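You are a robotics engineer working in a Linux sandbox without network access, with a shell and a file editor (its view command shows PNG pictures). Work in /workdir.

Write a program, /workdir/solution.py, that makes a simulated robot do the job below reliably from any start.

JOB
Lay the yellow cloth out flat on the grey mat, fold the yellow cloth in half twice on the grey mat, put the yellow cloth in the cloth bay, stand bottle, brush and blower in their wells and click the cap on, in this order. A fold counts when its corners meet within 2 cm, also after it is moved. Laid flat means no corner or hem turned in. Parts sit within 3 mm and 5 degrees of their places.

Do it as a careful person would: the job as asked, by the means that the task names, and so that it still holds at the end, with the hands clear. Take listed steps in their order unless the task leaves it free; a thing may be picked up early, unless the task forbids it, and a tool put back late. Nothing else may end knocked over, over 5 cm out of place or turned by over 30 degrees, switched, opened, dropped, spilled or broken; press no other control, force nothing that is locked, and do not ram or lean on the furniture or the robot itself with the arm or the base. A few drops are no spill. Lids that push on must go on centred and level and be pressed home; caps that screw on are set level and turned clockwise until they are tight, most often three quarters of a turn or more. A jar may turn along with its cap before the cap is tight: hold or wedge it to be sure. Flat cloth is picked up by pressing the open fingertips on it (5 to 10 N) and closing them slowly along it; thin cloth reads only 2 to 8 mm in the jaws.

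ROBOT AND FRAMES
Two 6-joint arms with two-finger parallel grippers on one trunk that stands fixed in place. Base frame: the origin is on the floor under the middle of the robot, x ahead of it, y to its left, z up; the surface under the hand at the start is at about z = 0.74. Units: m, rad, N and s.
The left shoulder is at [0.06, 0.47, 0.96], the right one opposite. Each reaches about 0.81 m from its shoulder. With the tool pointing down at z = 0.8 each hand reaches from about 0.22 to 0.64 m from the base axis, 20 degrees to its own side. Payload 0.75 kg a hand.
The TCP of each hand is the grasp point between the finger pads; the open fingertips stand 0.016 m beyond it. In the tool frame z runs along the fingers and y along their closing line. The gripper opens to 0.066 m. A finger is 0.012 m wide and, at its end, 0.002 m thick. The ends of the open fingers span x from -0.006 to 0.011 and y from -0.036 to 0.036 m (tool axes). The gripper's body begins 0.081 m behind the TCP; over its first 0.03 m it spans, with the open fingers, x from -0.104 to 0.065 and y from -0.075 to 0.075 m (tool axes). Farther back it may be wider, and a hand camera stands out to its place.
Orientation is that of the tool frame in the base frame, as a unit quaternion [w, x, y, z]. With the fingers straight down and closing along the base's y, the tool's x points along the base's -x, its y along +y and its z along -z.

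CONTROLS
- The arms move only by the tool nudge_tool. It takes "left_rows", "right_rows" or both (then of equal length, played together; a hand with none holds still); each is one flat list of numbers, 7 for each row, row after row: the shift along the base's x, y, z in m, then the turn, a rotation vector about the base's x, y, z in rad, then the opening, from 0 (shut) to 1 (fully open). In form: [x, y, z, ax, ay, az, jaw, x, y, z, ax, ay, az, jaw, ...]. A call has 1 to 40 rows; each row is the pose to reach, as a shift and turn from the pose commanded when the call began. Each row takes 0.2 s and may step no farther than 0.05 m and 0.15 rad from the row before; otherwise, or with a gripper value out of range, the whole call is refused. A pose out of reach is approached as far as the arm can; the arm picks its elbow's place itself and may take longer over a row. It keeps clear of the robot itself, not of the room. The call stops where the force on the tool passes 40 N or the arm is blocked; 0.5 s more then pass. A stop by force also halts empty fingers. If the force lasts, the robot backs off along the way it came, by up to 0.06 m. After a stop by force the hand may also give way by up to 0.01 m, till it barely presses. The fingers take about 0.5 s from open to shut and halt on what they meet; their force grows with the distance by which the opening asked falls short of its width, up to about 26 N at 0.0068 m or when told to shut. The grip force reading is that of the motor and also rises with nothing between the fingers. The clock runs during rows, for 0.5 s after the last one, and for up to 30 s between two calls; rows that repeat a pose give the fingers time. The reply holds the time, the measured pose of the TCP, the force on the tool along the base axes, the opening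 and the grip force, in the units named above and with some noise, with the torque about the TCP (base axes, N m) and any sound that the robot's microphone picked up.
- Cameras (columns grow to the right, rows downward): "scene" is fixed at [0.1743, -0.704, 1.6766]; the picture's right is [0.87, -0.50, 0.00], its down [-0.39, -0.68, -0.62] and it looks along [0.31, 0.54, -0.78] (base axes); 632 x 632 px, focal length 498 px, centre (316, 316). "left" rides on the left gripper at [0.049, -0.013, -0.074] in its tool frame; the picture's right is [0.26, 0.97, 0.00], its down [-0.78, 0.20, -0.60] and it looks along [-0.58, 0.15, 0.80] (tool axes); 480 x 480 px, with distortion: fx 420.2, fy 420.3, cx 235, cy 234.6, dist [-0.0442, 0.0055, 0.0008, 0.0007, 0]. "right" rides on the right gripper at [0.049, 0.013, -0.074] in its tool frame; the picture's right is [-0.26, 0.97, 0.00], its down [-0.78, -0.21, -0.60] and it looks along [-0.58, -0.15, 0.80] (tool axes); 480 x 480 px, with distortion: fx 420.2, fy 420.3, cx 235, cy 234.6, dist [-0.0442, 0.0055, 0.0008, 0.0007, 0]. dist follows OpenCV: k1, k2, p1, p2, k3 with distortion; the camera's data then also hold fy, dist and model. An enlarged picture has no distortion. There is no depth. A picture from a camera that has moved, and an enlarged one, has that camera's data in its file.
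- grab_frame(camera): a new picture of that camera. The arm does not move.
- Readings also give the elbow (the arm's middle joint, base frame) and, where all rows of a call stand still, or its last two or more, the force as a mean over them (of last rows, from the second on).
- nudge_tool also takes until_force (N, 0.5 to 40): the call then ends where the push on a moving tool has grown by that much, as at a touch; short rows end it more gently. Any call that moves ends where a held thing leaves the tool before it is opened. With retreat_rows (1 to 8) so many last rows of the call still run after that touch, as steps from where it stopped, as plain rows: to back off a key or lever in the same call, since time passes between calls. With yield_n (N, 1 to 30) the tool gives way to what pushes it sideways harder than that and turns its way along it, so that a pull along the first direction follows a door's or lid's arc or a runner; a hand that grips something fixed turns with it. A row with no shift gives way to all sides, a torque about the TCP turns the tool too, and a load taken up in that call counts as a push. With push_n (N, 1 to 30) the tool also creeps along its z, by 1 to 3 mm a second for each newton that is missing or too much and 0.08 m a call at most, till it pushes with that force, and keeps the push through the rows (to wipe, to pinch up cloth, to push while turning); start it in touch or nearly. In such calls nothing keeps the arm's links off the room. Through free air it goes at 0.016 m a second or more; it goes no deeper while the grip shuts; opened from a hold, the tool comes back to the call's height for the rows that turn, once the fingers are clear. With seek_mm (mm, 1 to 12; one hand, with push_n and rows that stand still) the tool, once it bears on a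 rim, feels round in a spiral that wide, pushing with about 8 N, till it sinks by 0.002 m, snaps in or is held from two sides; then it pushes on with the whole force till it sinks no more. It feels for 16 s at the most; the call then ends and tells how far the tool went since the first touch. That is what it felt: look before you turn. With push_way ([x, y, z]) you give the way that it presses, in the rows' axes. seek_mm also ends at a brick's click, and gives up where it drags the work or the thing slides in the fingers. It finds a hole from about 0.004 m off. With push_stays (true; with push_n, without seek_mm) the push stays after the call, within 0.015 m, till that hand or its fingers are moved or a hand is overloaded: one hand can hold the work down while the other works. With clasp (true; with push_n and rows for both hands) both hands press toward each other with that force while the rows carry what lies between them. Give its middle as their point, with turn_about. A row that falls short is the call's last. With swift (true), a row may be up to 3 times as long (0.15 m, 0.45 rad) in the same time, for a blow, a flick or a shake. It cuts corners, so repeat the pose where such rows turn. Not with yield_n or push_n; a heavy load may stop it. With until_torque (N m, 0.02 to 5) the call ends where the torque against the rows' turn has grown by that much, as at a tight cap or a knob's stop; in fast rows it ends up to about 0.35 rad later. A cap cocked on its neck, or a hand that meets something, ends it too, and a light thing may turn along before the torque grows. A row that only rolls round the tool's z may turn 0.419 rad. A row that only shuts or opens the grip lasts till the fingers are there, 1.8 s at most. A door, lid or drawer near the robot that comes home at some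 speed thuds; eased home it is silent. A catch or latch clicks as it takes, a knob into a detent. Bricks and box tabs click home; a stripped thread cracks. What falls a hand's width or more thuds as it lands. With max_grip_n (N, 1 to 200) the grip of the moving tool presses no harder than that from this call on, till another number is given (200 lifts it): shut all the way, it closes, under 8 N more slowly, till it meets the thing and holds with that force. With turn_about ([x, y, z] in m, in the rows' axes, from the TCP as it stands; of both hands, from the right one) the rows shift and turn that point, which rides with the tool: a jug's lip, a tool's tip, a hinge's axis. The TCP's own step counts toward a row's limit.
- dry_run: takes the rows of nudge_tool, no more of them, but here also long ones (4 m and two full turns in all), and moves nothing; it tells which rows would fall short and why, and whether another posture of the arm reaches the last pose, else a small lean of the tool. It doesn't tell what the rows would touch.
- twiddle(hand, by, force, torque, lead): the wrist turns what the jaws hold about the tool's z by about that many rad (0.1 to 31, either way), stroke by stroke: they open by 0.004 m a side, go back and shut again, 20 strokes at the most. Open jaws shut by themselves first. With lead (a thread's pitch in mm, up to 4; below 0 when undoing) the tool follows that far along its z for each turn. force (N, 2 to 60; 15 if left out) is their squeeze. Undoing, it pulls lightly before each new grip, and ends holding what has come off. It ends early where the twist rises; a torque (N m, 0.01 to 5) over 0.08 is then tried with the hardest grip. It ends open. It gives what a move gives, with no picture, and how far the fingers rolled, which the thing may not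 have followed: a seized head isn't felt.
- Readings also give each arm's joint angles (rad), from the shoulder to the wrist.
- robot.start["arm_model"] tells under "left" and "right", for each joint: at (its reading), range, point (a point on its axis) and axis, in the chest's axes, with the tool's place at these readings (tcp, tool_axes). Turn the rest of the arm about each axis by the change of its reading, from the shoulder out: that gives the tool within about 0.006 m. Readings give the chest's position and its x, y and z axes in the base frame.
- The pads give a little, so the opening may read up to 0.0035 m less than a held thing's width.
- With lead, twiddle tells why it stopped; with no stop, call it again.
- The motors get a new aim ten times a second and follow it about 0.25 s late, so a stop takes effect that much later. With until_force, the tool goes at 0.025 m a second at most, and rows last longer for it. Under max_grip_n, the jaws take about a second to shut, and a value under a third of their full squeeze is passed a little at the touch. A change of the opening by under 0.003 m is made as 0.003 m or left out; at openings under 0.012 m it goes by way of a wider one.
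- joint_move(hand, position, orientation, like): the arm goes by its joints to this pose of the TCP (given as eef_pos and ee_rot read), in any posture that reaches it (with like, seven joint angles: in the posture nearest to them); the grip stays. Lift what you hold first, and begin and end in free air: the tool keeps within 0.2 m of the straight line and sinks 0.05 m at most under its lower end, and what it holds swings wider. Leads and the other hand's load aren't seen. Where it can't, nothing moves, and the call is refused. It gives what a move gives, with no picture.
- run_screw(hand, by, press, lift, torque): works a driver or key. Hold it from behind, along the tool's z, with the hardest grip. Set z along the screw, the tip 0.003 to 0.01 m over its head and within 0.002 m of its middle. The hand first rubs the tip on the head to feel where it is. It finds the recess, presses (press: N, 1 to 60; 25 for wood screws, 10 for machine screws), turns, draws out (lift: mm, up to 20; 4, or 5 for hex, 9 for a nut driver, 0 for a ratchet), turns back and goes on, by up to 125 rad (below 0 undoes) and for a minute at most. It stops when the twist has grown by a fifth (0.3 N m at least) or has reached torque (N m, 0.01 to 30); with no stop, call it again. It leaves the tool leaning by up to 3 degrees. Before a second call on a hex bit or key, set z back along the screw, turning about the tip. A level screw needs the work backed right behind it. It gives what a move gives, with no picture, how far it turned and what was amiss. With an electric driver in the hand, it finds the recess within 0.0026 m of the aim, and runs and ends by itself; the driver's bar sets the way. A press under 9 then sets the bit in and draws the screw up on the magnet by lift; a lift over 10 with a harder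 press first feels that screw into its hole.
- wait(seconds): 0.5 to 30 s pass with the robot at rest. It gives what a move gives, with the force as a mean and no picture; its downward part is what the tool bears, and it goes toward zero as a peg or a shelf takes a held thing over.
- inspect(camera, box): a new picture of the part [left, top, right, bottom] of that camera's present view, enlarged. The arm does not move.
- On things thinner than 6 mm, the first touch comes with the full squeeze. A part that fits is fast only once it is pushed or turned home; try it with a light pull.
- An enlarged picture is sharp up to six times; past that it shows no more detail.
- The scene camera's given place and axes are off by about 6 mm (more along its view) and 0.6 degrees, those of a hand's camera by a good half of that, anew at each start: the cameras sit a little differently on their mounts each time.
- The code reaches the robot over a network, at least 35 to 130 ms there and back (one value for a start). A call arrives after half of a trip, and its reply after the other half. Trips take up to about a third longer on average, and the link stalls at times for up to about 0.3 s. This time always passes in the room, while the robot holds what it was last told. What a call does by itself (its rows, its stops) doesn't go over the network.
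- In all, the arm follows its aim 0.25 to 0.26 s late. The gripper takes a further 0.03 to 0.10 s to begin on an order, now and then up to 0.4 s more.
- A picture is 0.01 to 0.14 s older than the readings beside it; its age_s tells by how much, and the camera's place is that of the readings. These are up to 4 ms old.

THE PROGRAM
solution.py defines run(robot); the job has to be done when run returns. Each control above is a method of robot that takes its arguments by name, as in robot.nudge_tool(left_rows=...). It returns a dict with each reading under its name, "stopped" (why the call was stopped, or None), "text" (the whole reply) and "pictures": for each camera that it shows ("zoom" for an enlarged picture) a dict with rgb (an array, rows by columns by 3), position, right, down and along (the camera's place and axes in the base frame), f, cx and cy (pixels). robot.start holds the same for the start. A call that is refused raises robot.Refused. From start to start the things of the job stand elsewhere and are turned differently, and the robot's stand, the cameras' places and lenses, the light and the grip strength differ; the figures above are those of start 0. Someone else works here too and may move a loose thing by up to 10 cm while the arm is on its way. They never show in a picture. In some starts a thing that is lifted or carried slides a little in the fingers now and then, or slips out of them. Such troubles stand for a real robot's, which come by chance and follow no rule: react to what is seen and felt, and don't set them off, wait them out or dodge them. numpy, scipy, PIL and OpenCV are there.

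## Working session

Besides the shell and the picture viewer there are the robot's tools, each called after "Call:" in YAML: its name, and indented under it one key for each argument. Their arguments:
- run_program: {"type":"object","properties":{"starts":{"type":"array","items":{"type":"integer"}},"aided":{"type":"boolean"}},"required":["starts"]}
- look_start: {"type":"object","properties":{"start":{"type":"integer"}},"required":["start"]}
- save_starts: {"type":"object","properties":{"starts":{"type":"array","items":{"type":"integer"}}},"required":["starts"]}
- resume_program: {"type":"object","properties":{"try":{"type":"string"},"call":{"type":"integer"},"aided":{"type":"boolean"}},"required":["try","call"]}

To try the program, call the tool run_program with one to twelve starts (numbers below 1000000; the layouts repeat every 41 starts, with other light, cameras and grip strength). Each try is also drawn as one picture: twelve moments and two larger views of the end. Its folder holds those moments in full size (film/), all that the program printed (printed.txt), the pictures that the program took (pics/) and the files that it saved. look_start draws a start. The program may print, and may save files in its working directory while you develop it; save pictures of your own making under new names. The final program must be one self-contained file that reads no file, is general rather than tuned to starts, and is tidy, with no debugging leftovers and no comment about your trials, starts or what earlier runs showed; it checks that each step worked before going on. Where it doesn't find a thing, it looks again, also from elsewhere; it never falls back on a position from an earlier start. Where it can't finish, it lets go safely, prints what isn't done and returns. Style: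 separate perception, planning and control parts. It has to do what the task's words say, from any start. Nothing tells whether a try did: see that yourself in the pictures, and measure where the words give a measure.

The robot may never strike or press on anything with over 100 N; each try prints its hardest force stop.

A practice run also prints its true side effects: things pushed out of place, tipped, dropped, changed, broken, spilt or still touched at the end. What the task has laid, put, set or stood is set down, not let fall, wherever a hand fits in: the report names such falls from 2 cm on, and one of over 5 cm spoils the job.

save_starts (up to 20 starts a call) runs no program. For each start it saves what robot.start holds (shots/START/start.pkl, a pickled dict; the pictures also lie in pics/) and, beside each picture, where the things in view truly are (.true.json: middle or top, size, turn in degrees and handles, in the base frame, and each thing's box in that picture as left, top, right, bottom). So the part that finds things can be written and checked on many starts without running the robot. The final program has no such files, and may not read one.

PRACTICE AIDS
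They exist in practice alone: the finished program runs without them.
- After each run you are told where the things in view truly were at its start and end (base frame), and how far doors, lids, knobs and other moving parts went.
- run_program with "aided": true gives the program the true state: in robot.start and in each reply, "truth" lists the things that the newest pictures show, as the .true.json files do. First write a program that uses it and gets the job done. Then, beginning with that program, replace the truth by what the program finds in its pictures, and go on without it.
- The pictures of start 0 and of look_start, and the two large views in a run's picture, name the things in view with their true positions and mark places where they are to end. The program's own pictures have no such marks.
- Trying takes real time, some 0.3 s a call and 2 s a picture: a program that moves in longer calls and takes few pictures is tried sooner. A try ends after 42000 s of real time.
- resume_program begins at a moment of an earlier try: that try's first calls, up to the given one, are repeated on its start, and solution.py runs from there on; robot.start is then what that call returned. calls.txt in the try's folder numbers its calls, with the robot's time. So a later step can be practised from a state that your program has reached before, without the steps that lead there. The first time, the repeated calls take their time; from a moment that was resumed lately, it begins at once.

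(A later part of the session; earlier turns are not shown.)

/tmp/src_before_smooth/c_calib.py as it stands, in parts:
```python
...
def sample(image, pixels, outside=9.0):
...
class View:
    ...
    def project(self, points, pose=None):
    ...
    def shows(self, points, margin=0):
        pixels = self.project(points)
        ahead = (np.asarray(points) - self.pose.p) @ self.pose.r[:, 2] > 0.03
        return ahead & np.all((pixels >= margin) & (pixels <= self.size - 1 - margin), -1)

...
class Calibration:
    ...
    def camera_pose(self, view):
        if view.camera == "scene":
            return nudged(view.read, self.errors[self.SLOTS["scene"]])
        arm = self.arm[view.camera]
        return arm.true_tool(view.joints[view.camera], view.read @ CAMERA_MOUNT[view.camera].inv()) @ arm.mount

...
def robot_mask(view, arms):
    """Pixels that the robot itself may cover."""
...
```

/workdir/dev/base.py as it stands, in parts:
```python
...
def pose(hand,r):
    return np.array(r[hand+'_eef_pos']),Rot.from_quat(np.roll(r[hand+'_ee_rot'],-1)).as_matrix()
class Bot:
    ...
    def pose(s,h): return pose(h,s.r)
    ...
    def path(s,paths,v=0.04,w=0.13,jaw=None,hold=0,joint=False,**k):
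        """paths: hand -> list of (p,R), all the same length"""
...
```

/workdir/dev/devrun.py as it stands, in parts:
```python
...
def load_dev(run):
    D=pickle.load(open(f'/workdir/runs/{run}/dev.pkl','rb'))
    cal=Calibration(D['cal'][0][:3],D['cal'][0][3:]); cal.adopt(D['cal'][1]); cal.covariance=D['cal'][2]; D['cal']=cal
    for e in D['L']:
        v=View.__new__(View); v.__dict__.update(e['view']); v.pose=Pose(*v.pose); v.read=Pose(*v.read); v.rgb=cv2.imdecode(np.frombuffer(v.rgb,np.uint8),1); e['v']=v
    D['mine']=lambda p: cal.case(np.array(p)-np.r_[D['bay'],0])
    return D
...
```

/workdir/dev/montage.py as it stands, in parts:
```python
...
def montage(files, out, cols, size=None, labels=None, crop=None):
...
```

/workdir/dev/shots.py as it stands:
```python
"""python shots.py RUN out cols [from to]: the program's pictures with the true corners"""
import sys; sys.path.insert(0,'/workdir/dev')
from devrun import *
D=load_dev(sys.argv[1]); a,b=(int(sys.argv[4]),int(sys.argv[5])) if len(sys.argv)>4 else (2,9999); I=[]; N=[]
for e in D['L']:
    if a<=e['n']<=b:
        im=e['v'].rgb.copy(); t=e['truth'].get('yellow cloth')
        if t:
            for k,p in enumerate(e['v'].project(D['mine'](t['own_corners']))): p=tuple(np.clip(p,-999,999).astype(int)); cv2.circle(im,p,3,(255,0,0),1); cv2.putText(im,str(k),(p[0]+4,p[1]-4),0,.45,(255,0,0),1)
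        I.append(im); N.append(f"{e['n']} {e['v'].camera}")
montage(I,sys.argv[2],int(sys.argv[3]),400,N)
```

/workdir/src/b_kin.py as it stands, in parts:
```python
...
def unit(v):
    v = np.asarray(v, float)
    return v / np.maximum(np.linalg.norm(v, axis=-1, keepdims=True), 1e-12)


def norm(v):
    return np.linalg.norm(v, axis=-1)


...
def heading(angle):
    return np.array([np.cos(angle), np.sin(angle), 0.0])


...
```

Call:
run_program:
  starts: [0,1,4,5,8,15,22,26,27,30,31,35]
  aided: true

```text
start 0: the program ran to its end; ended at 63 s after 35 calls; force stops 0; side effects: none; picture: runs/044_start0/film.png
truly, at the start (base frame, m): yellow cloth middle [0.488, 0.143, 0.76], its own corners [[0.402, 0.215, 0.747], [0.42, 0.145, 0.741], [0.536, 0.032, 0.741], [0.519, 0.241, 0.741]], 21% lying open; cloth bay top [0.473, -0.47, 0.752], turned -90.0 degrees; screen cleaner bottle middle [0.336, -0.267, 0.756], turned 178.0 degrees; red vent brush middle [0.323, -0.398, 0.79], turned -38.0 degrees; black dust blower middle [0.329, -0.565, 0.798], turned -90.0 degrees; blue spray cap middle [0.304, -0.499, 0.762], turned 94.0 degrees; cleaning board middle [0.467, -0.47, 0.744], turned -90.0 degrees; blue cleaning case middle [0.502, -0.47, 0.762], turned -90.0 degrees
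truly, at the end (base frame, m): yellow cloth middle [0.488, 0.143, 0.76], its own corners [[0.402, 0.215, 0.747], [0.42, 0.145, 0.741], [0.536, 0.032, 0.741], [0.519, 0.241, 0.741]], 21% lying open; grey mat top [0.485, -0.12, 0.74], turned -90.0 degrees; cloth bay top [0.473, -0.47, 0.752], turned -90.0 degrees; screen cleaner bottle middle [0.336, -0.267, 0.756], turned 178.0 degrees; red vent brush middle [0.323, -0.398, 0.79], turned -38.0 degrees; black dust blower middle [0.329, -0.565, 0.798], turned -90.0 degrees; blue spray cap middle [0.304, -0.499, 0.762], turned 94.0 degrees; blue cleaning case middle [0.502, -0.47, 0.762], turned -90.0 degrees; cleaning board middle [0.467, -0.47, 0.744], turned -90.0 degrees; white lead plug middle [0.596, -0.643, 0.752], turned 0.0 degrees; white lead middle [0.69, -0.643, 0.751]; grey lead plug middle [0.583, -0.703, 0.752], turned -2.0 degrees; lead board middle [0.69, -0.698, 0.744], turned -90.0 degrees; grey lead middle [0.69, -0.703, 0.751]; white lead plug middle [0.784, -0.643, 0.752], turned 179.0 degrees; blue lead plug middle [0.553, -0.758, 0.752], turned -4.0 degrees
None 14:32:48
real 137

start 1: the program ran to its end; ended at 60 s after 35 calls; force stops 0; side effects: none; picture: runs/044_start1/film.png
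truly, at the start (base frame, m): yellow cloth middle [0.542, 0.27, 0.762], its own corners [[0.436, 0.292, 0.75], [0.502, 0.207, 0.741], [0.625, 0.208, 0.741], [0.519, 0.377, 0.741]], 21% lying open; cloth bay top [0.473, -0.47, 0.752], turned -90.0 degrees; screen cleaner bottle middle [0.375, -0.262, 0.756], turned 179.0 degrees; red vent brush middle [0.309, -0.464, 0.79], turned 61.0 degrees; black dust blower middle [0.337, -0.68, 0.758], turned -179.0 degrees; blue spray cap middle [0.321, -0.54, 0.762], turned -52.0 degrees; blue cleaning case middle [0.502, -0.47, 0.762], turned -90.0 degrees; cleaning board middle [0.467, -0.47, 0.744], turned -90.0 degrees; white lead plug middle [0.596, -0.643, 0.752], turned 0.0 degrees; leaflet middle [0.801, -0.159, 0.873], turned -98.0 degrees
truly, at the end (base frame, m): yellow cloth middle [0.542, 0.27, 0.762], its own corners [[0.436, 0.292, 0.75], [0.502, 0.207, 0.741], [0.625, 0.208, 0.741], [0.519, 0.377, 0.741]], 21% lying open; grey mat top [0.485, -0.12, 0.74], turned -90.0 degrees; cloth bay top [0.473, -0.47, 0.752], turned -90.0 degrees; screen cleaner bottle middle [0.375, -0.262, 0.756], turned 179.0 degrees; red vent brush middle [0.309, -0.464, 0.79], turned 61.0 degrees; black dust blower middle [0.337, -0.68, 0.758], turned -179.0 degrees; blue spray cap middle [0.321, -0.54, 0.762], turned -52.0 degrees; blue cleaning case middle [0.502, -0.47, 0.762], turned -90.0 degrees; cleaning board middle [0.467, -0.47, 0.744], turned -90.0 degrees; white lead plug middle [0.596, -0.643, 0.752], turned 0.0 degrees; white lead middle [0.69, -0.643, 0.751]; grey lead plug middle [0.583, -0.703, 0.752], turned -2.0 degrees; lead board middle [0.69, -0.698, 0.744], turned -90.0 degrees; white lead plug middle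 [0.784, -0.643, 0.752], turned 179.0 degrees; leaflet middle [0.801, -0.159, 0.873], turned -98.0 degrees
None 14:32:15
real 135

start 4: the program ran to its end; ended at 62 s after 36 calls; force stops 0; side effects: none; picture: runs/044_start4/film.png
truly, at the start (base frame, m): yellow cloth middle [0.505, 0.271, 0.76], its own corners [[0.425, 0.334, 0.746], [0.443, 0.252, 0.741], [0.537, 0.158, 0.741], [0.524, 0.376, 0.741]], 20% lying open; grey mat top [0.485, -0.12, 0.74], turned -90.0 degrees; cloth bay top [0.473, -0.47, 0.752], turned -90.0 degrees; screen cleaner bottle middle [0.306, -0.376, 0.799], turned 46.0 degrees; red vent brush middle [0.329, -0.498, 0.79], turned -90.0 degrees; black dust blower middle [0.329, -0.565, 0.798], turned -90.0 degrees; blue spray cap middle [0.27, -0.447, 0.752], turned -90.0 degrees; cleaning board middle [0.467, -0.47, 0.744], turned -90.0 degrees; blue cleaning case middle [0.502, -0.47, 0.762], turned -90.0 degrees
truly, at the end (base frame, m): yellow cloth middle [0.505, 0.271, 0.76], its own corners [[0.425, 0.334, 0.746], [0.443, 0.252, 0.741], [0.537, 0.158, 0.741], [0.524, 0.376, 0.741]], 20% lying open; grey mat top [0.485, -0.12, 0.74], turned -90.0 degrees; cloth bay top [0.473, -0.47, 0.752], turned -90.0 degrees; screen cleaner bottle middle [0.306, -0.376, 0.799], turned 46.0 degrees; red vent brush middle [0.329, -0.498, 0.79], turned -90.0 degrees; black dust blower middle [0.329, -0.565, 0.798], turned -90.0 degrees; blue spray cap middle [0.27, -0.447, 0.752], turned -90.0 degrees; blue cleaning case middle [0.502, -0.47, 0.762], turned -90.0 degrees; cleaning board middle [0.467, -0.47, 0.744], turned -90.0 degrees; white lead plug middle [0.596, -0.643, 0.752], turned 0.0 degrees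; white lead middle [0.69, -0.643, 0.751]; lead board middle [0.69, -0.698, 0.744], turned -90.0 degrees; grey lead middle [0.69, -0.703, 0.751]; white lead plug middle [0.784, -0.643, 0.752], turned 179.0 degrees; grey lead plug middle [0.797, -0.703, 0.752], turned -178.0 degrees; leaflet middle [0.837, -0.166, 0.873], turned -78.0 degrees
None 14:32:46
real 136

start 5: the program ran to its end; ended at 62 s after 35 calls; force stops 0; side effects: none; picture: runs/044_start5/film.png
truly, at the start (base frame, m): yellow cloth middle [0.557, 0.2, 0.76], its own corners [[0.459, 0.251, 0.748], [0.493, 0.176, 0.741], [0.633, 0.125, 0.741], [0.574, 0.313, 0.741]], 23% lying open; grey mat top [0.485, -0.12, 0.74], turned -90.0 degrees; cloth bay top [0.473, -0.47, 0.752], turned -90.0 degrees; screen cleaner bottle middle [0.288, -0.275, 0.756], turned 1.0 degrees; red vent brush middle [0.31, -0.492, 0.79], turned 47.0 degrees; black dust blower middle [0.329, -0.565, 0.798], turned -90.0 degrees; blue spray cap middle [0.415, -0.321, 0.752], turned 3.0 degrees; cleaning board middle [0.467, -0.47, 0.744], turned -90.0 degrees; blue cleaning case middle [0.502, -0.47, 0.762], turned -90.0 degrees; leaflet middle [0.789, -0.162, 0.873], turned -84.0 degrees
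truly, at the end (base frame, m): yellow cloth middle [0.557, 0.2, 0.76], its own corners [[0.459, 0.251, 0.748], [0.493, 0.176, 0.741], [0.633, 0.125, 0.741], [0.574, 0.313, 0.741]], 23% lying open; grey mat top [0.485, -0.12, 0.74], turned -90.0 degrees; cloth bay top [0.473, -0.47, 0.752], turned -90.0 degrees; screen cleaner bottle middle [0.288, -0.275, 0.756], turned 1.0 degrees; red vent brush middle [0.31, -0.492, 0.79], turned 47.0 degrees; black dust blower middle [0.329, -0.565, 0.798], turned -90.0 degrees; blue spray cap middle [0.415, -0.321, 0.752], turned 3.0 degrees; blue cleaning case middle [0.502, -0.47, 0.762], turned -90.0 degrees; cleaning board middle [0.467, -0.47, 0.744], turned -90.0 degrees; white lead plug middle [0.596, -0.643, 0.752], turned 0.0 degrees; white lead middle [0.69, -0.643, 0.751]; grey lead plug middle [0.583, -0.703, 0.752], turned -2.0 degrees; lead board middle [0.69, -0.698, 0.744], turned -90.0 degrees; grey lead middle [0.69, -0.703, 0.751]; white lead plug middle [0.784, -0.643, 0.752], turned 179.0 degrees; blue lead plug middle [0.553, -0.758, 0.752], turned -4.0 degrees
None 14:32:15
real 143

start 8: the program ran to its end; ended at 60 s after 36 calls; force stops 0; side effects: none; picture: runs/044_start8/film.png
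truly, at the start (base frame, m): yellow cloth middle [0.563, 0.185, 0.759], its own corners [[0.476, 0.257, 0.749], [0.483, 0.171, 0.742], [0.614, 0.102, 0.741], [0.568, 0.3, 0.741]], 26% lying open; grey mat top [0.485, -0.12, 0.74], turned -90.0 degrees; cloth bay top [0.473, -0.47, 0.752], turned -90.0 degrees; screen cleaner bottle middle [0.305, -0.344, 0.799], turned 175.0 degrees; red vent brush middle [0.422, -0.644, 0.75], turned 2.0 degrees; black dust blower middle [0.331, -0.578, 0.798], turned -141.0 degrees; blue spray cap middle [0.334, -0.479, 0.762], turned 136.0 degrees; cleaning board middle [0.467, -0.47, 0.744], turned -90.0 degrees; blue cleaning case middle [0.502, -0.47, 0.762], turned -90.0 degrees
truly, at the end (base frame, m): yellow cloth middle [0.563, 0.185, 0.759], its own corners [[0.476, 0.257, 0.749], [0.483, 0.171, 0.742], [0.614, 0.102, 0.741], [0.568, 0.3, 0.741]], 26% lying open; grey mat top [0.485, -0.12, 0.74], turned -90.0 degrees; cloth bay top [0.473, -0.47, 0.752], turned -90.0 degrees; screen cleaner bottle middle [0.305, -0.344, 0.799], turned 175.0 degrees; red vent brush middle [0.422, -0.644, 0.75], turned 2.0 degrees; black dust blower middle [0.331, -0.578, 0.798], turned -141.0 degrees; blue spray cap middle [0.334, -0.479, 0.762], turned 136.0 degrees; blue cleaning case middle [0.502, -0.47, 0.762], turned -90.0 degrees; cleaning board middle [0.467, -0.47, 0.744], turned -90.0 degrees; white lead plug middle [0.596, -0.643, 0.752], turned 0.0 degrees; white lead middle [0.69, -0.643, 0.751]; grey lead plug middle [0.583, -0.703, 0.752], turned -2.0 degrees; lead board middle [0.69, -0.698, 0.744], turned -90.0 degrees; grey lead middle [0.69, -0.703, 0.751]; white lead plug middle [0.784, -0.643, 0.752], turned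 179.0 degrees; blue lead plug middle [0.553, -0.758, 0.752], turned -4.0 degrees
None 14:32:15
real 140

start 15: the program ran to its end; ended at 64 s after 35 calls; force stops 0; side effects: none; picture: runs/044_start15/film.png
truly, at the start (base frame, m): yellow cloth middle [0.459, 0.2, 0.763], its own corners [[0.373, 0.247, 0.742], [0.411, 0.175, 0.741], [0.524, 0.122, 0.752], [0.452, 0.313, 0.741]], 20% lying open; grey mat top [0.485, -0.12, 0.74], turned -90.0 degrees; cloth bay top [0.473, -0.47, 0.752], turned -90.0 degrees; screen cleaner bottle middle [0.308, -0.585, 0.799], turned 115.0 degrees; red vent brush middle [0.463, -0.297, 0.75], turned 164.0 degrees; black dust blower middle [0.327, -0.503, 0.798], turned -37.0 degrees; blue spray cap middle [0.365, -0.625, 0.752], turned 176.0 degrees; cleaning board middle [0.467, -0.47, 0.744], turned -90.0 degrees; blue cleaning case middle [0.502, -0.47, 0.762], turned -90.0 degrees; leaflet middle [0.745, -0.088, 0.873], turned -84.0 degrees
truly, at the end (base frame, m): yellow cloth middle [0.459, 0.2, 0.763], its own corners [[0.373, 0.247, 0.742], [0.411, 0.175, 0.741], [0.524, 0.122, 0.752], [0.452, 0.313, 0.741]], 20% lying open; grey mat top [0.485, -0.12, 0.74], turned -90.0 degrees; cloth bay top [0.473, -0.47, 0.752], turned -90.0 degrees; screen cleaner bottle middle [0.308, -0.585, 0.799], turned 115.0 degrees; red vent brush middle [0.463, -0.297, 0.75], turned 164.0 degrees; black dust blower middle [0.327, -0.503, 0.798], turned -37.0 degrees; blue spray cap middle [0.365, -0.625, 0.752], turned 176.0 degrees; blue cleaning case middle [0.502, -0.47, 0.762], turned -90.0 degrees; cleaning board middle [0.467, -0.47, 0.744], turned -90.0 degrees; white lead plug middle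 [0.596, -0.643, 0.752], turned 0.0 degrees; white lead middle [0.69, -0.643, 0.751]; grey lead plug middle [0.583, -0.703, 0.752], turned -2.0 degrees; lead board middle [0.69, -0.698, 0.744], turned -90.0 degrees; grey lead middle [0.69, -0.703, 0.751]; white lead plug middle [0.784, -0.643, 0.752], turned 179.0 degrees; blue lead plug middle [0.553, -0.758, 0.752], turned -4.0 degrees
None 14:32:43
real 143

start 22: the program ran to its end; ended at 67 s after 36 calls; force stops 0; side effects: none; picture: runs/044_start22/film.png
truly, at the start (base frame, m): yellow cloth middle [0.448, 0.125, 0.761], its own corners [[0.377, 0.207, 0.746], [0.378, 0.127, 0.741], [0.451, -0.001, 0.742], [0.471, 0.217, 0.741]], 21% lying open; grey mat top [0.485, -0.17, 0.74], turned -90.0 degrees; cloth bay top [0.473, -0.52, 0.752], turned -90.0 degrees; screen cleaner bottle middle [0.323, -0.393, 0.799], turned 81.0 degrees; red vent brush middle [0.337, -0.538, 0.79], turned -139.0 degrees; black dust blower middle [0.307, -0.469, 0.798], turned 10.0 degrees; blue spray cap middle [0.379, -0.373, 0.752], turned 179.0 degrees; cleaning board middle [0.467, -0.52, 0.744], turned -90.0 degrees; blue cleaning case middle [0.502, -0.52, 0.762], turned -90.0 degrees
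truly, at the end (base frame, m): yellow cloth middle [0.448, 0.125, 0.761], its own corners [[0.377, 0.207, 0.746], [0.378, 0.127, 0.741], [0.451, -0.001, 0.742], [0.471, 0.217, 0.741]], 21% lying open; grey mat top [0.485, -0.17, 0.74], turned -90.0 degrees; cloth bay top [0.473, -0.52, 0.752], turned -90.0 degrees; screen cleaner bottle middle [0.323, -0.393, 0.799], turned 81.0 degrees; red vent brush middle [0.337, -0.538, 0.79], turned -139.0 degrees; black dust blower middle [0.307, -0.469, 0.798], turned 10.0 degrees; blue spray cap middle [0.379, -0.373, 0.752], turned 179.0 degrees; blue cleaning case middle [0.502, -0.52, 0.762], turned -90.0 degrees; cleaning board middle [0.467, -0.52, 0.744], turned -90.0 degrees; white lead middle [0.69, -0.693, 0.751]; grey lead plug middle [0.583, -0.753, 0.752], turned -2.0 degrees; lead board middle [0.69, -0.748, 0.744], turned -90.0 degrees; grey lead middle [0.69, -0.753, 0.751]; white lead plug middle [0.784, -0.693, 0.752], turned 179.0 degrees; blue lead plug middle [0.553, -0.808, 0.752], turned -4.0 degrees; leaflet middle [0.771, -0.091, 0.873], turned -110.0 degrees
None 14:32:49
real 148

start 26: the program ran to its end; ended at 62 s after 35 calls; force stops 0; side effects: none; picture: runs/044_start26/film.png
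truly, at the start (base frame, m): yellow cloth middle [0.468, 0.117, 0.759], its own corners [[0.357, 0.141, 0.749], [0.41, 0.073, 0.745], [0.556, 0.084, 0.741], [0.442, 0.226, 0.753]], 23% lying open; grey mat top [0.435, -0.17, 0.74], turned -90.0 degrees; cloth bay top [0.423, -0.52, 0.752], turned -90.0 degrees; screen cleaner bottle middle [0.279, -0.425, 0.799], turned -90.0 degrees; red vent brush middle [0.269, -0.596, 0.79], turned 127.0 degrees; black dust blower middle [0.246, -0.72, 0.758], turned 7.0 degrees; blue spray cap middle [0.279, -0.49, 0.762], turned -90.0 degrees; cleaning board middle [0.417, -0.52, 0.744], turned -90.0 degrees; blue cleaning case middle [0.452, -0.52, 0.762], turned -90.0 degrees; white lead plug middle [0.546, -0.693, 0.752], turned 0.0 degrees
truly, at the end (base frame, m): yellow cloth middle [0.468, 0.117, 0.759], its own corners [[0.357, 0.141, 0.749], [0.41, 0.073, 0.745], [0.556, 0.084, 0.741], [0.442, 0.226, 0.753]], 23% lying open; grey mat top [0.435, -0.17, 0.74], turned -90.0 degrees; cloth bay top [0.423, -0.52, 0.752], turned -90.0 degrees; screen cleaner bottle middle [0.279, -0.425, 0.799], turned -90.0 degrees; red vent brush middle [0.269, -0.596, 0.79], turned 127.0 degrees; black dust blower middle [0.246, -0.72, 0.758], turned 7.0 degrees; blue spray cap middle [0.279, -0.49, 0.762], turned -90.0 degrees; blue cleaning case middle [0.452, -0.52, 0.762], turned -90.0 degrees; cleaning board middle [0.417, -0.52, 0.744], turned -90.0 degrees; white lead plug middle [0.546, -0.693, 0.752], turned 0.0 degrees; white lead middle [0.64, -0.693, 0.751]; grey lead plug middle [0.533, -0.753, 0.752], turned -2.0 degrees; lead board middle [0.64, -0.748, 0.744], turned -90.0 degrees; grey lead middle [0.64, -0.753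, 0.751]; white lead plug middle [0.734, -0.693, 0.752], turned 179.0 degrees; blue lead plug middle [0.503, -0.808, 0.752], turned -4.0 degrees
None 14:32:43
real 138

start 27: the program ran to its end; ended at 64 s after 36 calls; force stops 0; side effects: none; picture: runs/044_start27/film.png
truly, at the start (base frame, m): yellow cloth middle [0.416, 0.137, 0.76], its own corners [[0.313, 0.194, 0.754], [0.356, 0.112, 0.741], [0.493, 0.058, 0.741], [0.436, 0.239, 0.741]], 22% lying open; grey mat top [0.435, -0.17, 0.74], turned -90.0 degrees; cloth bay top [0.423, -0.52, 0.752], turned -90.0 degrees; screen cleaner bottle middle [0.283, -0.326, 0.756], turned 179.0 degrees; red vent brush middle [0.292, -0.466, 0.79], turned -139.0 degrees; black dust blower middle [0.279, -0.615, 0.798], turned -90.0 degrees; blue spray cap middle [0.366, -0.366, 0.752], turned 175.0 degrees; cleaning board middle [0.417, -0.52, 0.744], turned -90.0 degrees; blue cleaning case middle [0.452, -0.52, 0.762], turned -90.0 degrees; leaflet middle [0.712, -0.269, 0.873], turned -88.0 degrees
truly, at the end (base frame, m): yellow cloth middle [0.416, 0.137, 0.76], its own corners [[0.313, 0.194, 0.754], [0.356, 0.112, 0.741], [0.493, 0.058, 0.741], [0.436, 0.239, 0.741]], 22% lying open; grey mat top [0.435, -0.17, 0.74], turned -90.0 degrees; cloth bay top [0.423, -0.52, 0.752], turned -90.0 degrees; screen cleaner bottle middle [0.283, -0.326, 0.756], turned 179.0 degrees; red vent brush middle [0.292, -0.466, 0.79], turned -139.0 degrees; black dust blower middle [0.279, -0.615, 0.798], turned -90.0 degrees; blue spray cap middle [0.366, -0.366, 0.752], turned 175.0 degrees; blue cleaning case middle [0.452, -0.52, 0.762], turned -90.0 degrees; cleaning board middle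 [0.417, -0.52, 0.744], turned -90.0 degrees; white lead plug middle [0.546, -0.693, 0.752], turned 0.0 degrees; white lead middle [0.64, -0.693, 0.751]; leaflet middle [0.712, -0.269, 0.873], turned -88.0 degrees; lead board middle [0.64, -0.748, 0.744], turned -90.0 degrees; white lead plug middle [0.734, -0.693, 0.752], turned 179.0 degrees; grey lead plug middle [0.747, -0.753, 0.752], turned -178.0 degrees
None 14:32:13
real 148

start 30: the program ran to its end; ended at 61 s after 35 calls; force stops 0; side effects: none; picture: runs/044_start30/film.png
truly, at the start (base frame, m): yellow cloth middle [0.537, 0.148, 0.759], its own corners [[0.438, 0.211, 0.749], [0.451, 0.118, 0.741], [0.612, 0.045, 0.741], [0.544, 0.25, 0.753]], 24% lying open; grey mat top [0.485, -0.12, 0.74], turned -90.0 degrees; cloth bay top [0.473, -0.47, 0.752], turned -90.0 degrees; screen cleaner bottle middle [0.396, -0.263, 0.756], turned 3.0 degrees; red vent brush middle [0.322, -0.468, 0.79], turned -177.0 degrees; black dust blower middle [0.306, -0.554, 0.798], turned 35.0 degrees; blue spray cap middle [0.333, -0.311, 0.752], turned 6.0 degrees; cleaning board middle [0.467, -0.47, 0.744], turned -90.0 degrees; blue cleaning case middle [0.502, -0.47, 0.762], turned -90.0 degrees
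truly, at the end (base frame, m): yellow cloth middle [0.537, 0.148, 0.759], its own corners [[0.438, 0.211, 0.749], [0.451, 0.118, 0.741], [0.612, 0.045, 0.741], [0.544, 0.25, 0.753]], 24% lying open; grey mat top [0.485, -0.12, 0.74], turned -90.0 degrees; cloth bay top [0.473, -0.47, 0.752], turned -90.0 degrees; screen cleaner bottle middle [0.396, -0.263, 0.756], turned 3.0 degrees; red vent brush middle [0.322, -0.468, 0.79], turned -177.0 degrees; black dust blower middle [0.306, -0.554, 0.798], turned 35.0 degrees; blue cleaning case middle [0.502, -0.47, 0.762], turned -90.0 degrees; cleaning board middle [0.467, -0.47, 0.744], turned -90.0 degrees; white lead plug middle [0.596, -0.643, 0.752], turned 0.0 degrees; white lead middle [0.69, -0.643, 0.751]; grey lead plug middle [0.583, -0.703, 0.752], turned -2.0 degrees; lead board middle [0.69, -0.698, 0.744], turned -90.0 degrees; grey lead middle [0.69, -0.703, 0.751]; white lead plug middle [0.784, -0.643, 0.752], turned 179.0 degrees; blue lead plug middle [0.553, -0.758, 0.752], turned -4.0 degrees; leaflet middle [0.83, -0.231, 0.873], turned -83.0 degrees
None 14:32:12
real 140

start 31: the program ran to its end; ended at 61 s after 35 calls; force stops 0; side effects: none; picture: runs/044_start31/film.png
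truly, at the start (base frame, m): yellow cloth middle [0.53, 0.106, 0.759], its own corners [[0.414, 0.142, 0.749], [0.47, 0.065, 0.741], [0.617, 0.018, 0.744], [0.533, 0.207, 0.744]], 22% lying open; cloth bay top [0.473, -0.52, 0.752], turned -90.0 degrees; screen cleaner bottle middle [0.308, -0.429, 0.799], turned -64.0 degrees; red vent brush middle [0.333, -0.691, 0.75], turned -29.0 degrees; black dust blower middle [0.314, -0.6, 0.798], turned -56.0 degrees; blue spray cap middle [0.324, -0.526, 0.762], turned -151.0 degrees; cleaning board middle [0.467, -0.52, 0.744], turned -90.0 degrees; blue cleaning case middle [0.502, -0.52, 0.762], turned -90.0 degrees; leaflet middle [0.759, -0.146, 0.873], turned -82.0 degrees
truly, at the end (base frame, m): yellow cloth middle [0.53, 0.106, 0.759], its own corners [[0.414, 0.142, 0.749], [0.47, 0.065, 0.741], [0.617, 0.018, 0.744], [0.533, 0.207, 0.744]], 22% lying open; grey mat top [0.485, -0.17, 0.74], turned -90.0 degrees; cloth bay top [0.473, -0.52, 0.752], turned -90.0 degrees; screen cleaner bottle middle [0.308, -0.429, 0.799], turned -64.0 degrees; red vent brush middle [0.333, -0.691, 0.75], turned -29.0 degrees; black dust blower middle [0.314, -0.6, 0.798], turned -56.0 degrees; blue spray cap middle [0.324, -0.526, 0.762], turned -151.0 degrees; blue cleaning case middle [0.502, -0.52, 0.762], turned -90.0 degrees; cleaning board middle [0.467, -0.52, 0.744], turned -90.0 degrees; white lead plug middle [0.596, -0.693, 0.752], turned 0.0 degrees; white lead middle [0.69, -0.693, 0.751]; grey lead plug middle [0.583, -0.753, 0.752], turned -2.0 degrees; lead board middle [0.69, -0.748, 0.744], turned -90.0 degrees; grey lead middle [0.69, -0.753, 0.751]; white lead plug middle [0.784, -0.693, 0.752],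 turned 179.0 degrees; blue lead plug middle [0.553, -0.808, 0.752], turned -4.0 degrees
None 14:32:15
real 141

start 35: the program ran to its end; ended at 59 s after 35 calls; force stops 0; side effects: none; picture: runs/044_start35/film.png
truly, at the start (base frame, m): yellow cloth middle [0.518, 0.118, 0.761], its own corners [[0.43, 0.19, 0.748], [0.449, 0.102, 0.744], [0.562, 0.016, 0.741], [0.541, 0.206, 0.751]], 21% lying open; grey mat top [0.485, -0.12, 0.74], turned -90.0 degrees; cloth bay top [0.473, -0.47, 0.752], turned -90.0 degrees; screen cleaner bottle middle [0.329, -0.375, 0.799], turned -90.0 degrees; red vent brush middle [0.309, -0.598, 0.79], turned -137.0 degrees; black dust blower middle [0.379, -0.669, 0.758], turned -8.0 degrees; blue spray cap middle [0.302, -0.556, 0.762], turned -97.0 degrees; cleaning board middle [0.467, -0.47, 0.744], turned -90.0 degrees; blue cleaning case middle [0.502, -0.47, 0.762], turned -90.0 degrees
truly, at the end (base frame, m): yellow cloth middle [0.518, 0.118, 0.761], its own corners [[0.43, 0.19, 0.748], [0.449, 0.102, 0.744], [0.562, 0.016, 0.741], [0.541, 0.206, 0.751]], 21% lying open; grey mat top [0.485, -0.12, 0.74], turned -90.0 degrees; cloth bay top [0.473, -0.47, 0.752], turned -90.0 degrees; screen cleaner bottle middle [0.329, -0.375, 0.799], turned -90.0 degrees; red vent brush middle [0.309, -0.598, 0.79], turned -137.0 degrees; black dust blower middle [0.379, -0.669, 0.758], turned -8.0 degrees; blue spray cap middle [0.302, -0.556, 0.762], turned -97.0 degrees; blue cleaning case middle [0.502, -0.47, 0.762], turned -90.0 degrees; cleaning board middle [0.467, -0.47, 0.744], turned -90.0 degrees; white lead plug middle [0.596, -0.643, 0.752], turned 0.0 degrees; white lead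 middle [0.69, -0.643, 0.751]; lead board middle [0.69, -0.698, 0.744], turned -90.0 degrees; grey lead middle [0.69, -0.703, 0.751]; white lead plug middle [0.784, -0.643, 0.752], turned 179.0 degrees; blue lead middle [0.69, -0.758, 0.75]; grey lead plug middle [0.797, -0.703, 0.752], turned -178.0 degrees
None 14:32:47
real 131
```

```bash
cd /workdir/dev; cat > /tmp/crops.py <<'E'
import sys; sys.path.insert(0,'/workdir/dev')
from devrun import *
N=['screen cleaner bottle','red vent brush','black dust blower','blue spray cap']
I=[];Ns=[]
DS={s:load_dev(f'044_start{s}') for s in [0,1,4,5,8,15,22,26,27,30,31,35]}
for n,ss in zip(N,([0,5,27],[8,15,31],[1,26,35],[4,5,30])):
  for s in ss:
    D=DS[s]; e=[e for e in D['L'] if e['stage']==n][0]; t=e['truth'][n]; v=e['v']; v.pose=D['cal'].camera_pose(v)
    c=D['mine'](t['centre']); a=heading(np.radians(t['yaw'])); ray=unit(c-v.pose.p); b=unit(np.cross(a,ray))
    u,w=np.meshgrid(np.arange(-.06,.06,.0002),np.arange(-.03,.03,.0002))
    im=sample(v.rgb,v.project(c+u[...,None]*a+w[...,None]*b),0).copy()
    h=t['size'][2]/2
    for k in np.arange(-h,h+.001,.01): x=int((k+.06)/.0002); cv2.line(im,(x,140),(x,160),(255,255,0),1)
    for k in (-.02,-.01,.01,.02): y=int((k+.03)/.0002); cv2.line(im,(290,y),(310,y),(255,255,0),1)
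    I.append(im); Ns.append(f"{s} yaw {t['yaw']} tilt {t['tilt']} view {np.degrees(np.arcsin(ray@a)):.0f}")
montage(I,'/tmp/a.png',3,None,Ns)
E
python /tmp/crops.py; grep -h doubt ../runs/044*/log.txt
```

```text
[17 28] doubt [(1.1), (0.6)] 14 14 leaflet [260, -150, 0] 10
[17 28] doubt [(1.0), (0.6)] 14 14 leaflet [230, -25, 0] -8
[17 28] doubt [(1.2), (0.7)] 14 13 leaflet [170, 10, 0] 6
[18 29] doubt [inf, (0.7)] 15 14 leaflet [205, 115, 0] -20
[17 29] doubt [inf, (0.6)] 14 14 leaflet [225, -35, 0] 7
[18 30] doubt [inf, (0.7)] 15 14 leaflet [184, -105, 0] 2
[17 29] doubt [(1.1), (0.6)] 14 14 leaflet [255, -130, 0] 7
[17 29] doubt [inf, (0.8)] 14 11 leaflet [185, 0, 0] 8
[17 28] doubt [(1.0), (0.6)] 14 14 leaflet [280, -10, 0] -19
[18 29] doubt [(0.9), (0.5)] 15 15 leaflet [264, -70, 0] 12
[17 28] doubt [(1.1), (0.6)] 14 14 leaflet [215, -50, 0] 5
[18 28] doubt [(0.8), (0.6)] 15 15 leaflet [265, -120, 0] 8
```

View /tmp/a.png

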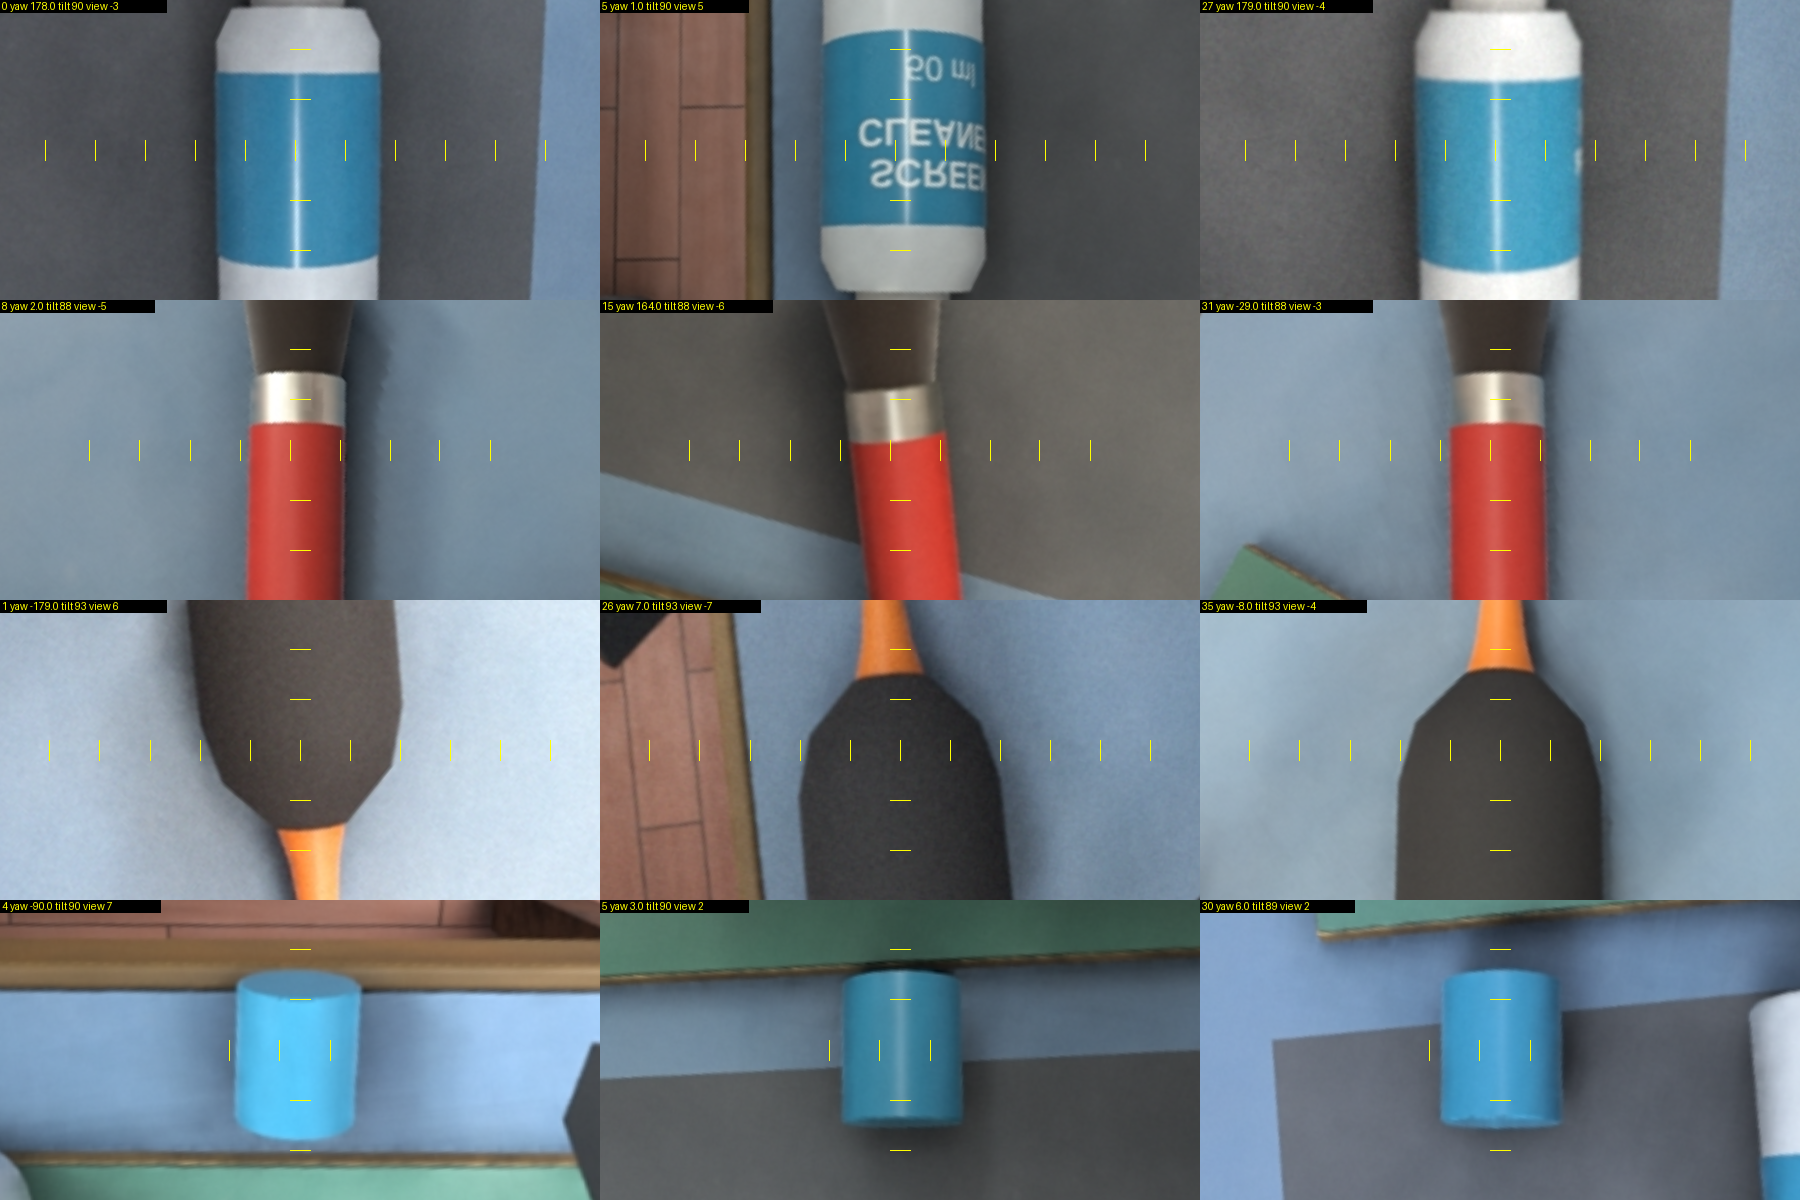

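```bash
cd /workdir/dev; sed -i "s/np.radians(t\['yaw'\])/np.radians(t['yaw']-90)/" /tmp/crops.py; python /tmp/crops.py
```

```text
(no output)
```

View /tmp/a.png

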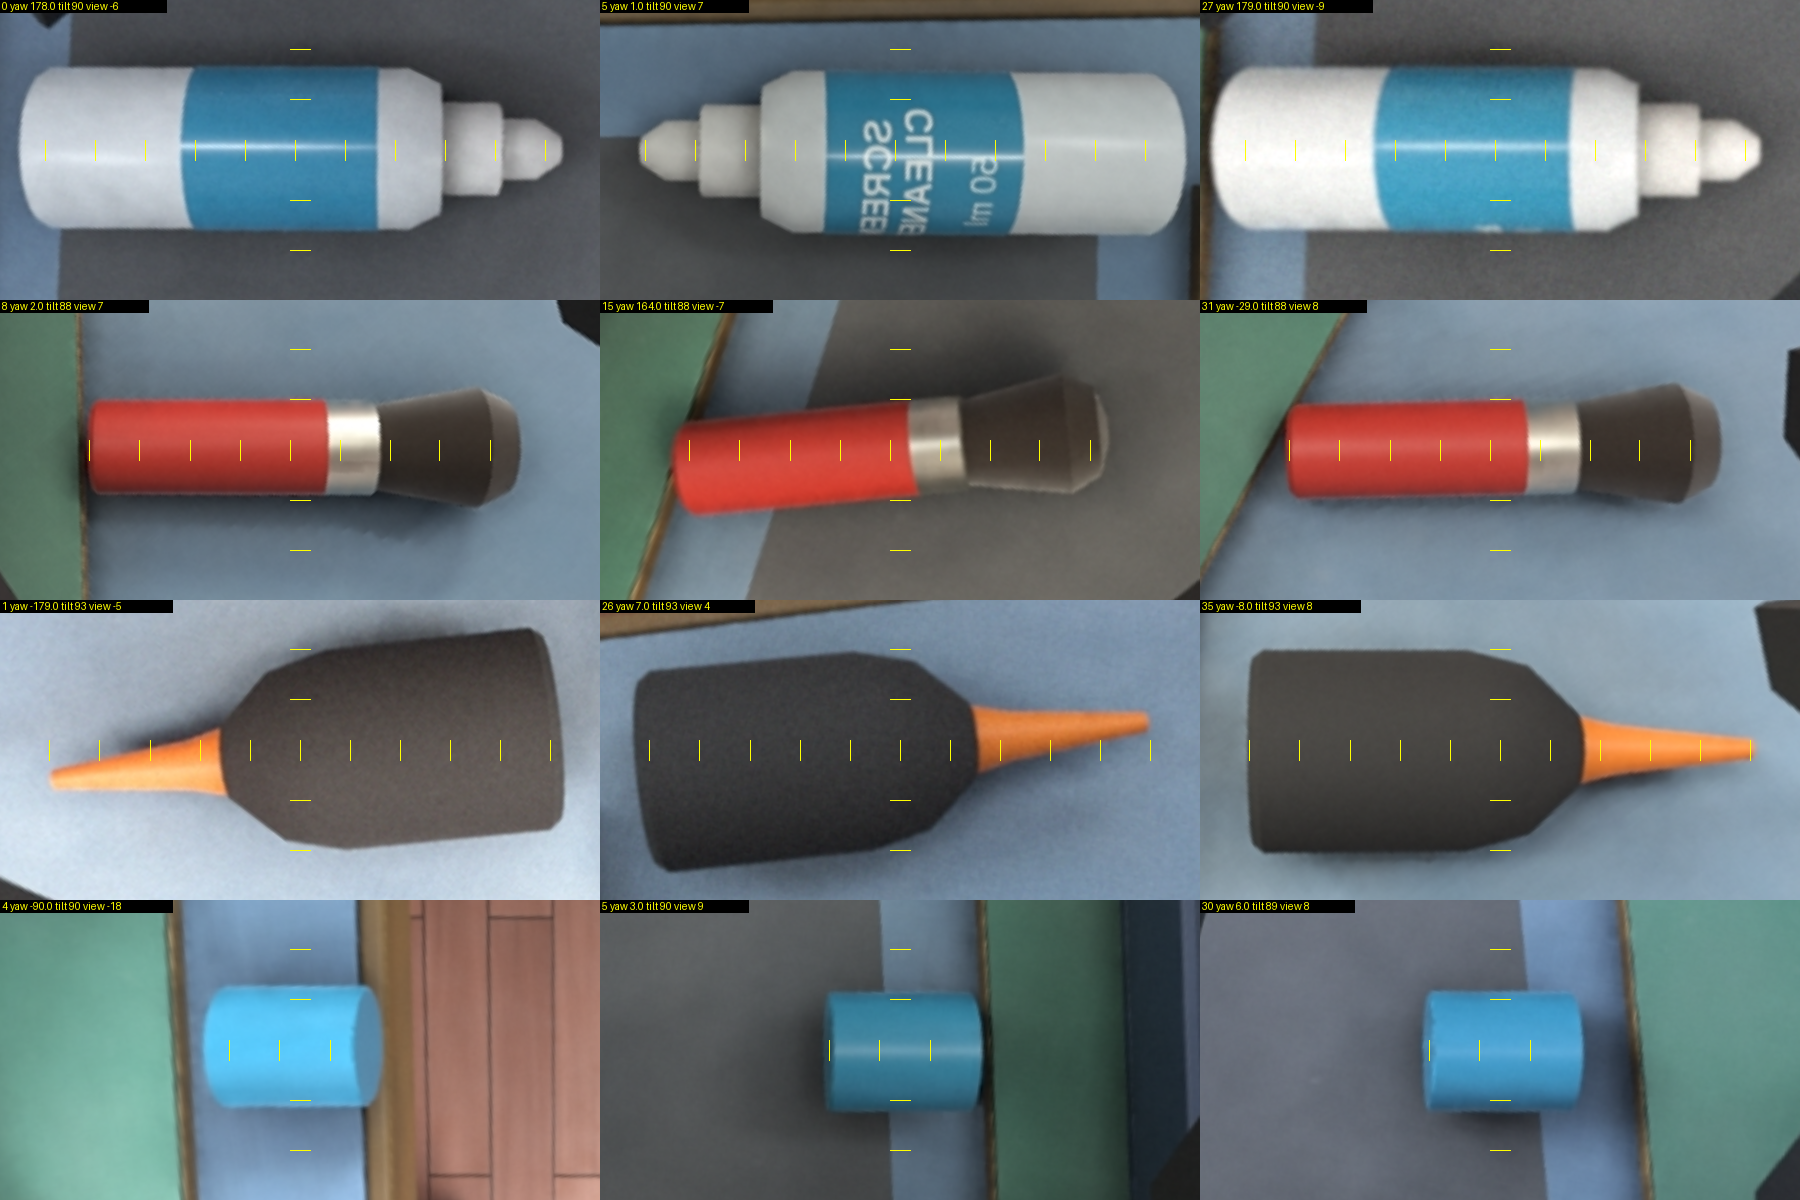

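```bash
cd /workdir/dev; cat > /tmp/crops2.py <<'E'
import sys; sys.path.insert(0,'/workdir/dev')
from devrun import *
n='blue spray cap'; I=[];Ns=[]
for s in [4,5,15,22,27,30]:
    D=load_dev(f'044_start{s}'); C=[]
    t=D['L'][-1]['truth'][n]; c=D['mine'](t['centre']); a=heading(np.radians(t['yaw']-90)); a*=np.sign(a@(c-D['cal'].case.p))
    for e in D['L']:
        v=e['v']; v.pose=D['cal'].camera_pose(v)
        if v.shows(c,30):
            px=v.project(c); dist=norm(c-v.pose.p)
            if robot_mask(v,D['cal'].arm)[int(px[1]),int(px[0])]: continue
            h=.03*v.focal[0]/dist; M=np.array([[100/h,0,100-px[0]*100/h],[0,100/h,100-px[1]*100/h]]); ang=np.degrees(np.arcsin(unit(c-v.pose.p)@a))
            C.append((ang,cv2.warpAffine(v.rgb,M,(200,200),flags=cv2.INTER_CUBIC),'%d %s %.2f %.0f'%(s,v.camera[0],dist,ang)))
    C.sort(key=lambda x:-x[0]); C=(C[:4]+C[-4:]+C)[:8]; I+=[c[1] for c in C]; Ns+=[c[2] for c in C]
montage(I,'/tmp/a.png',8,None,Ns)
E
python /tmp/crops2.py; python shots.py 044_start22 /tmp/b.png 7 0 99
```

```text
(no output)
```

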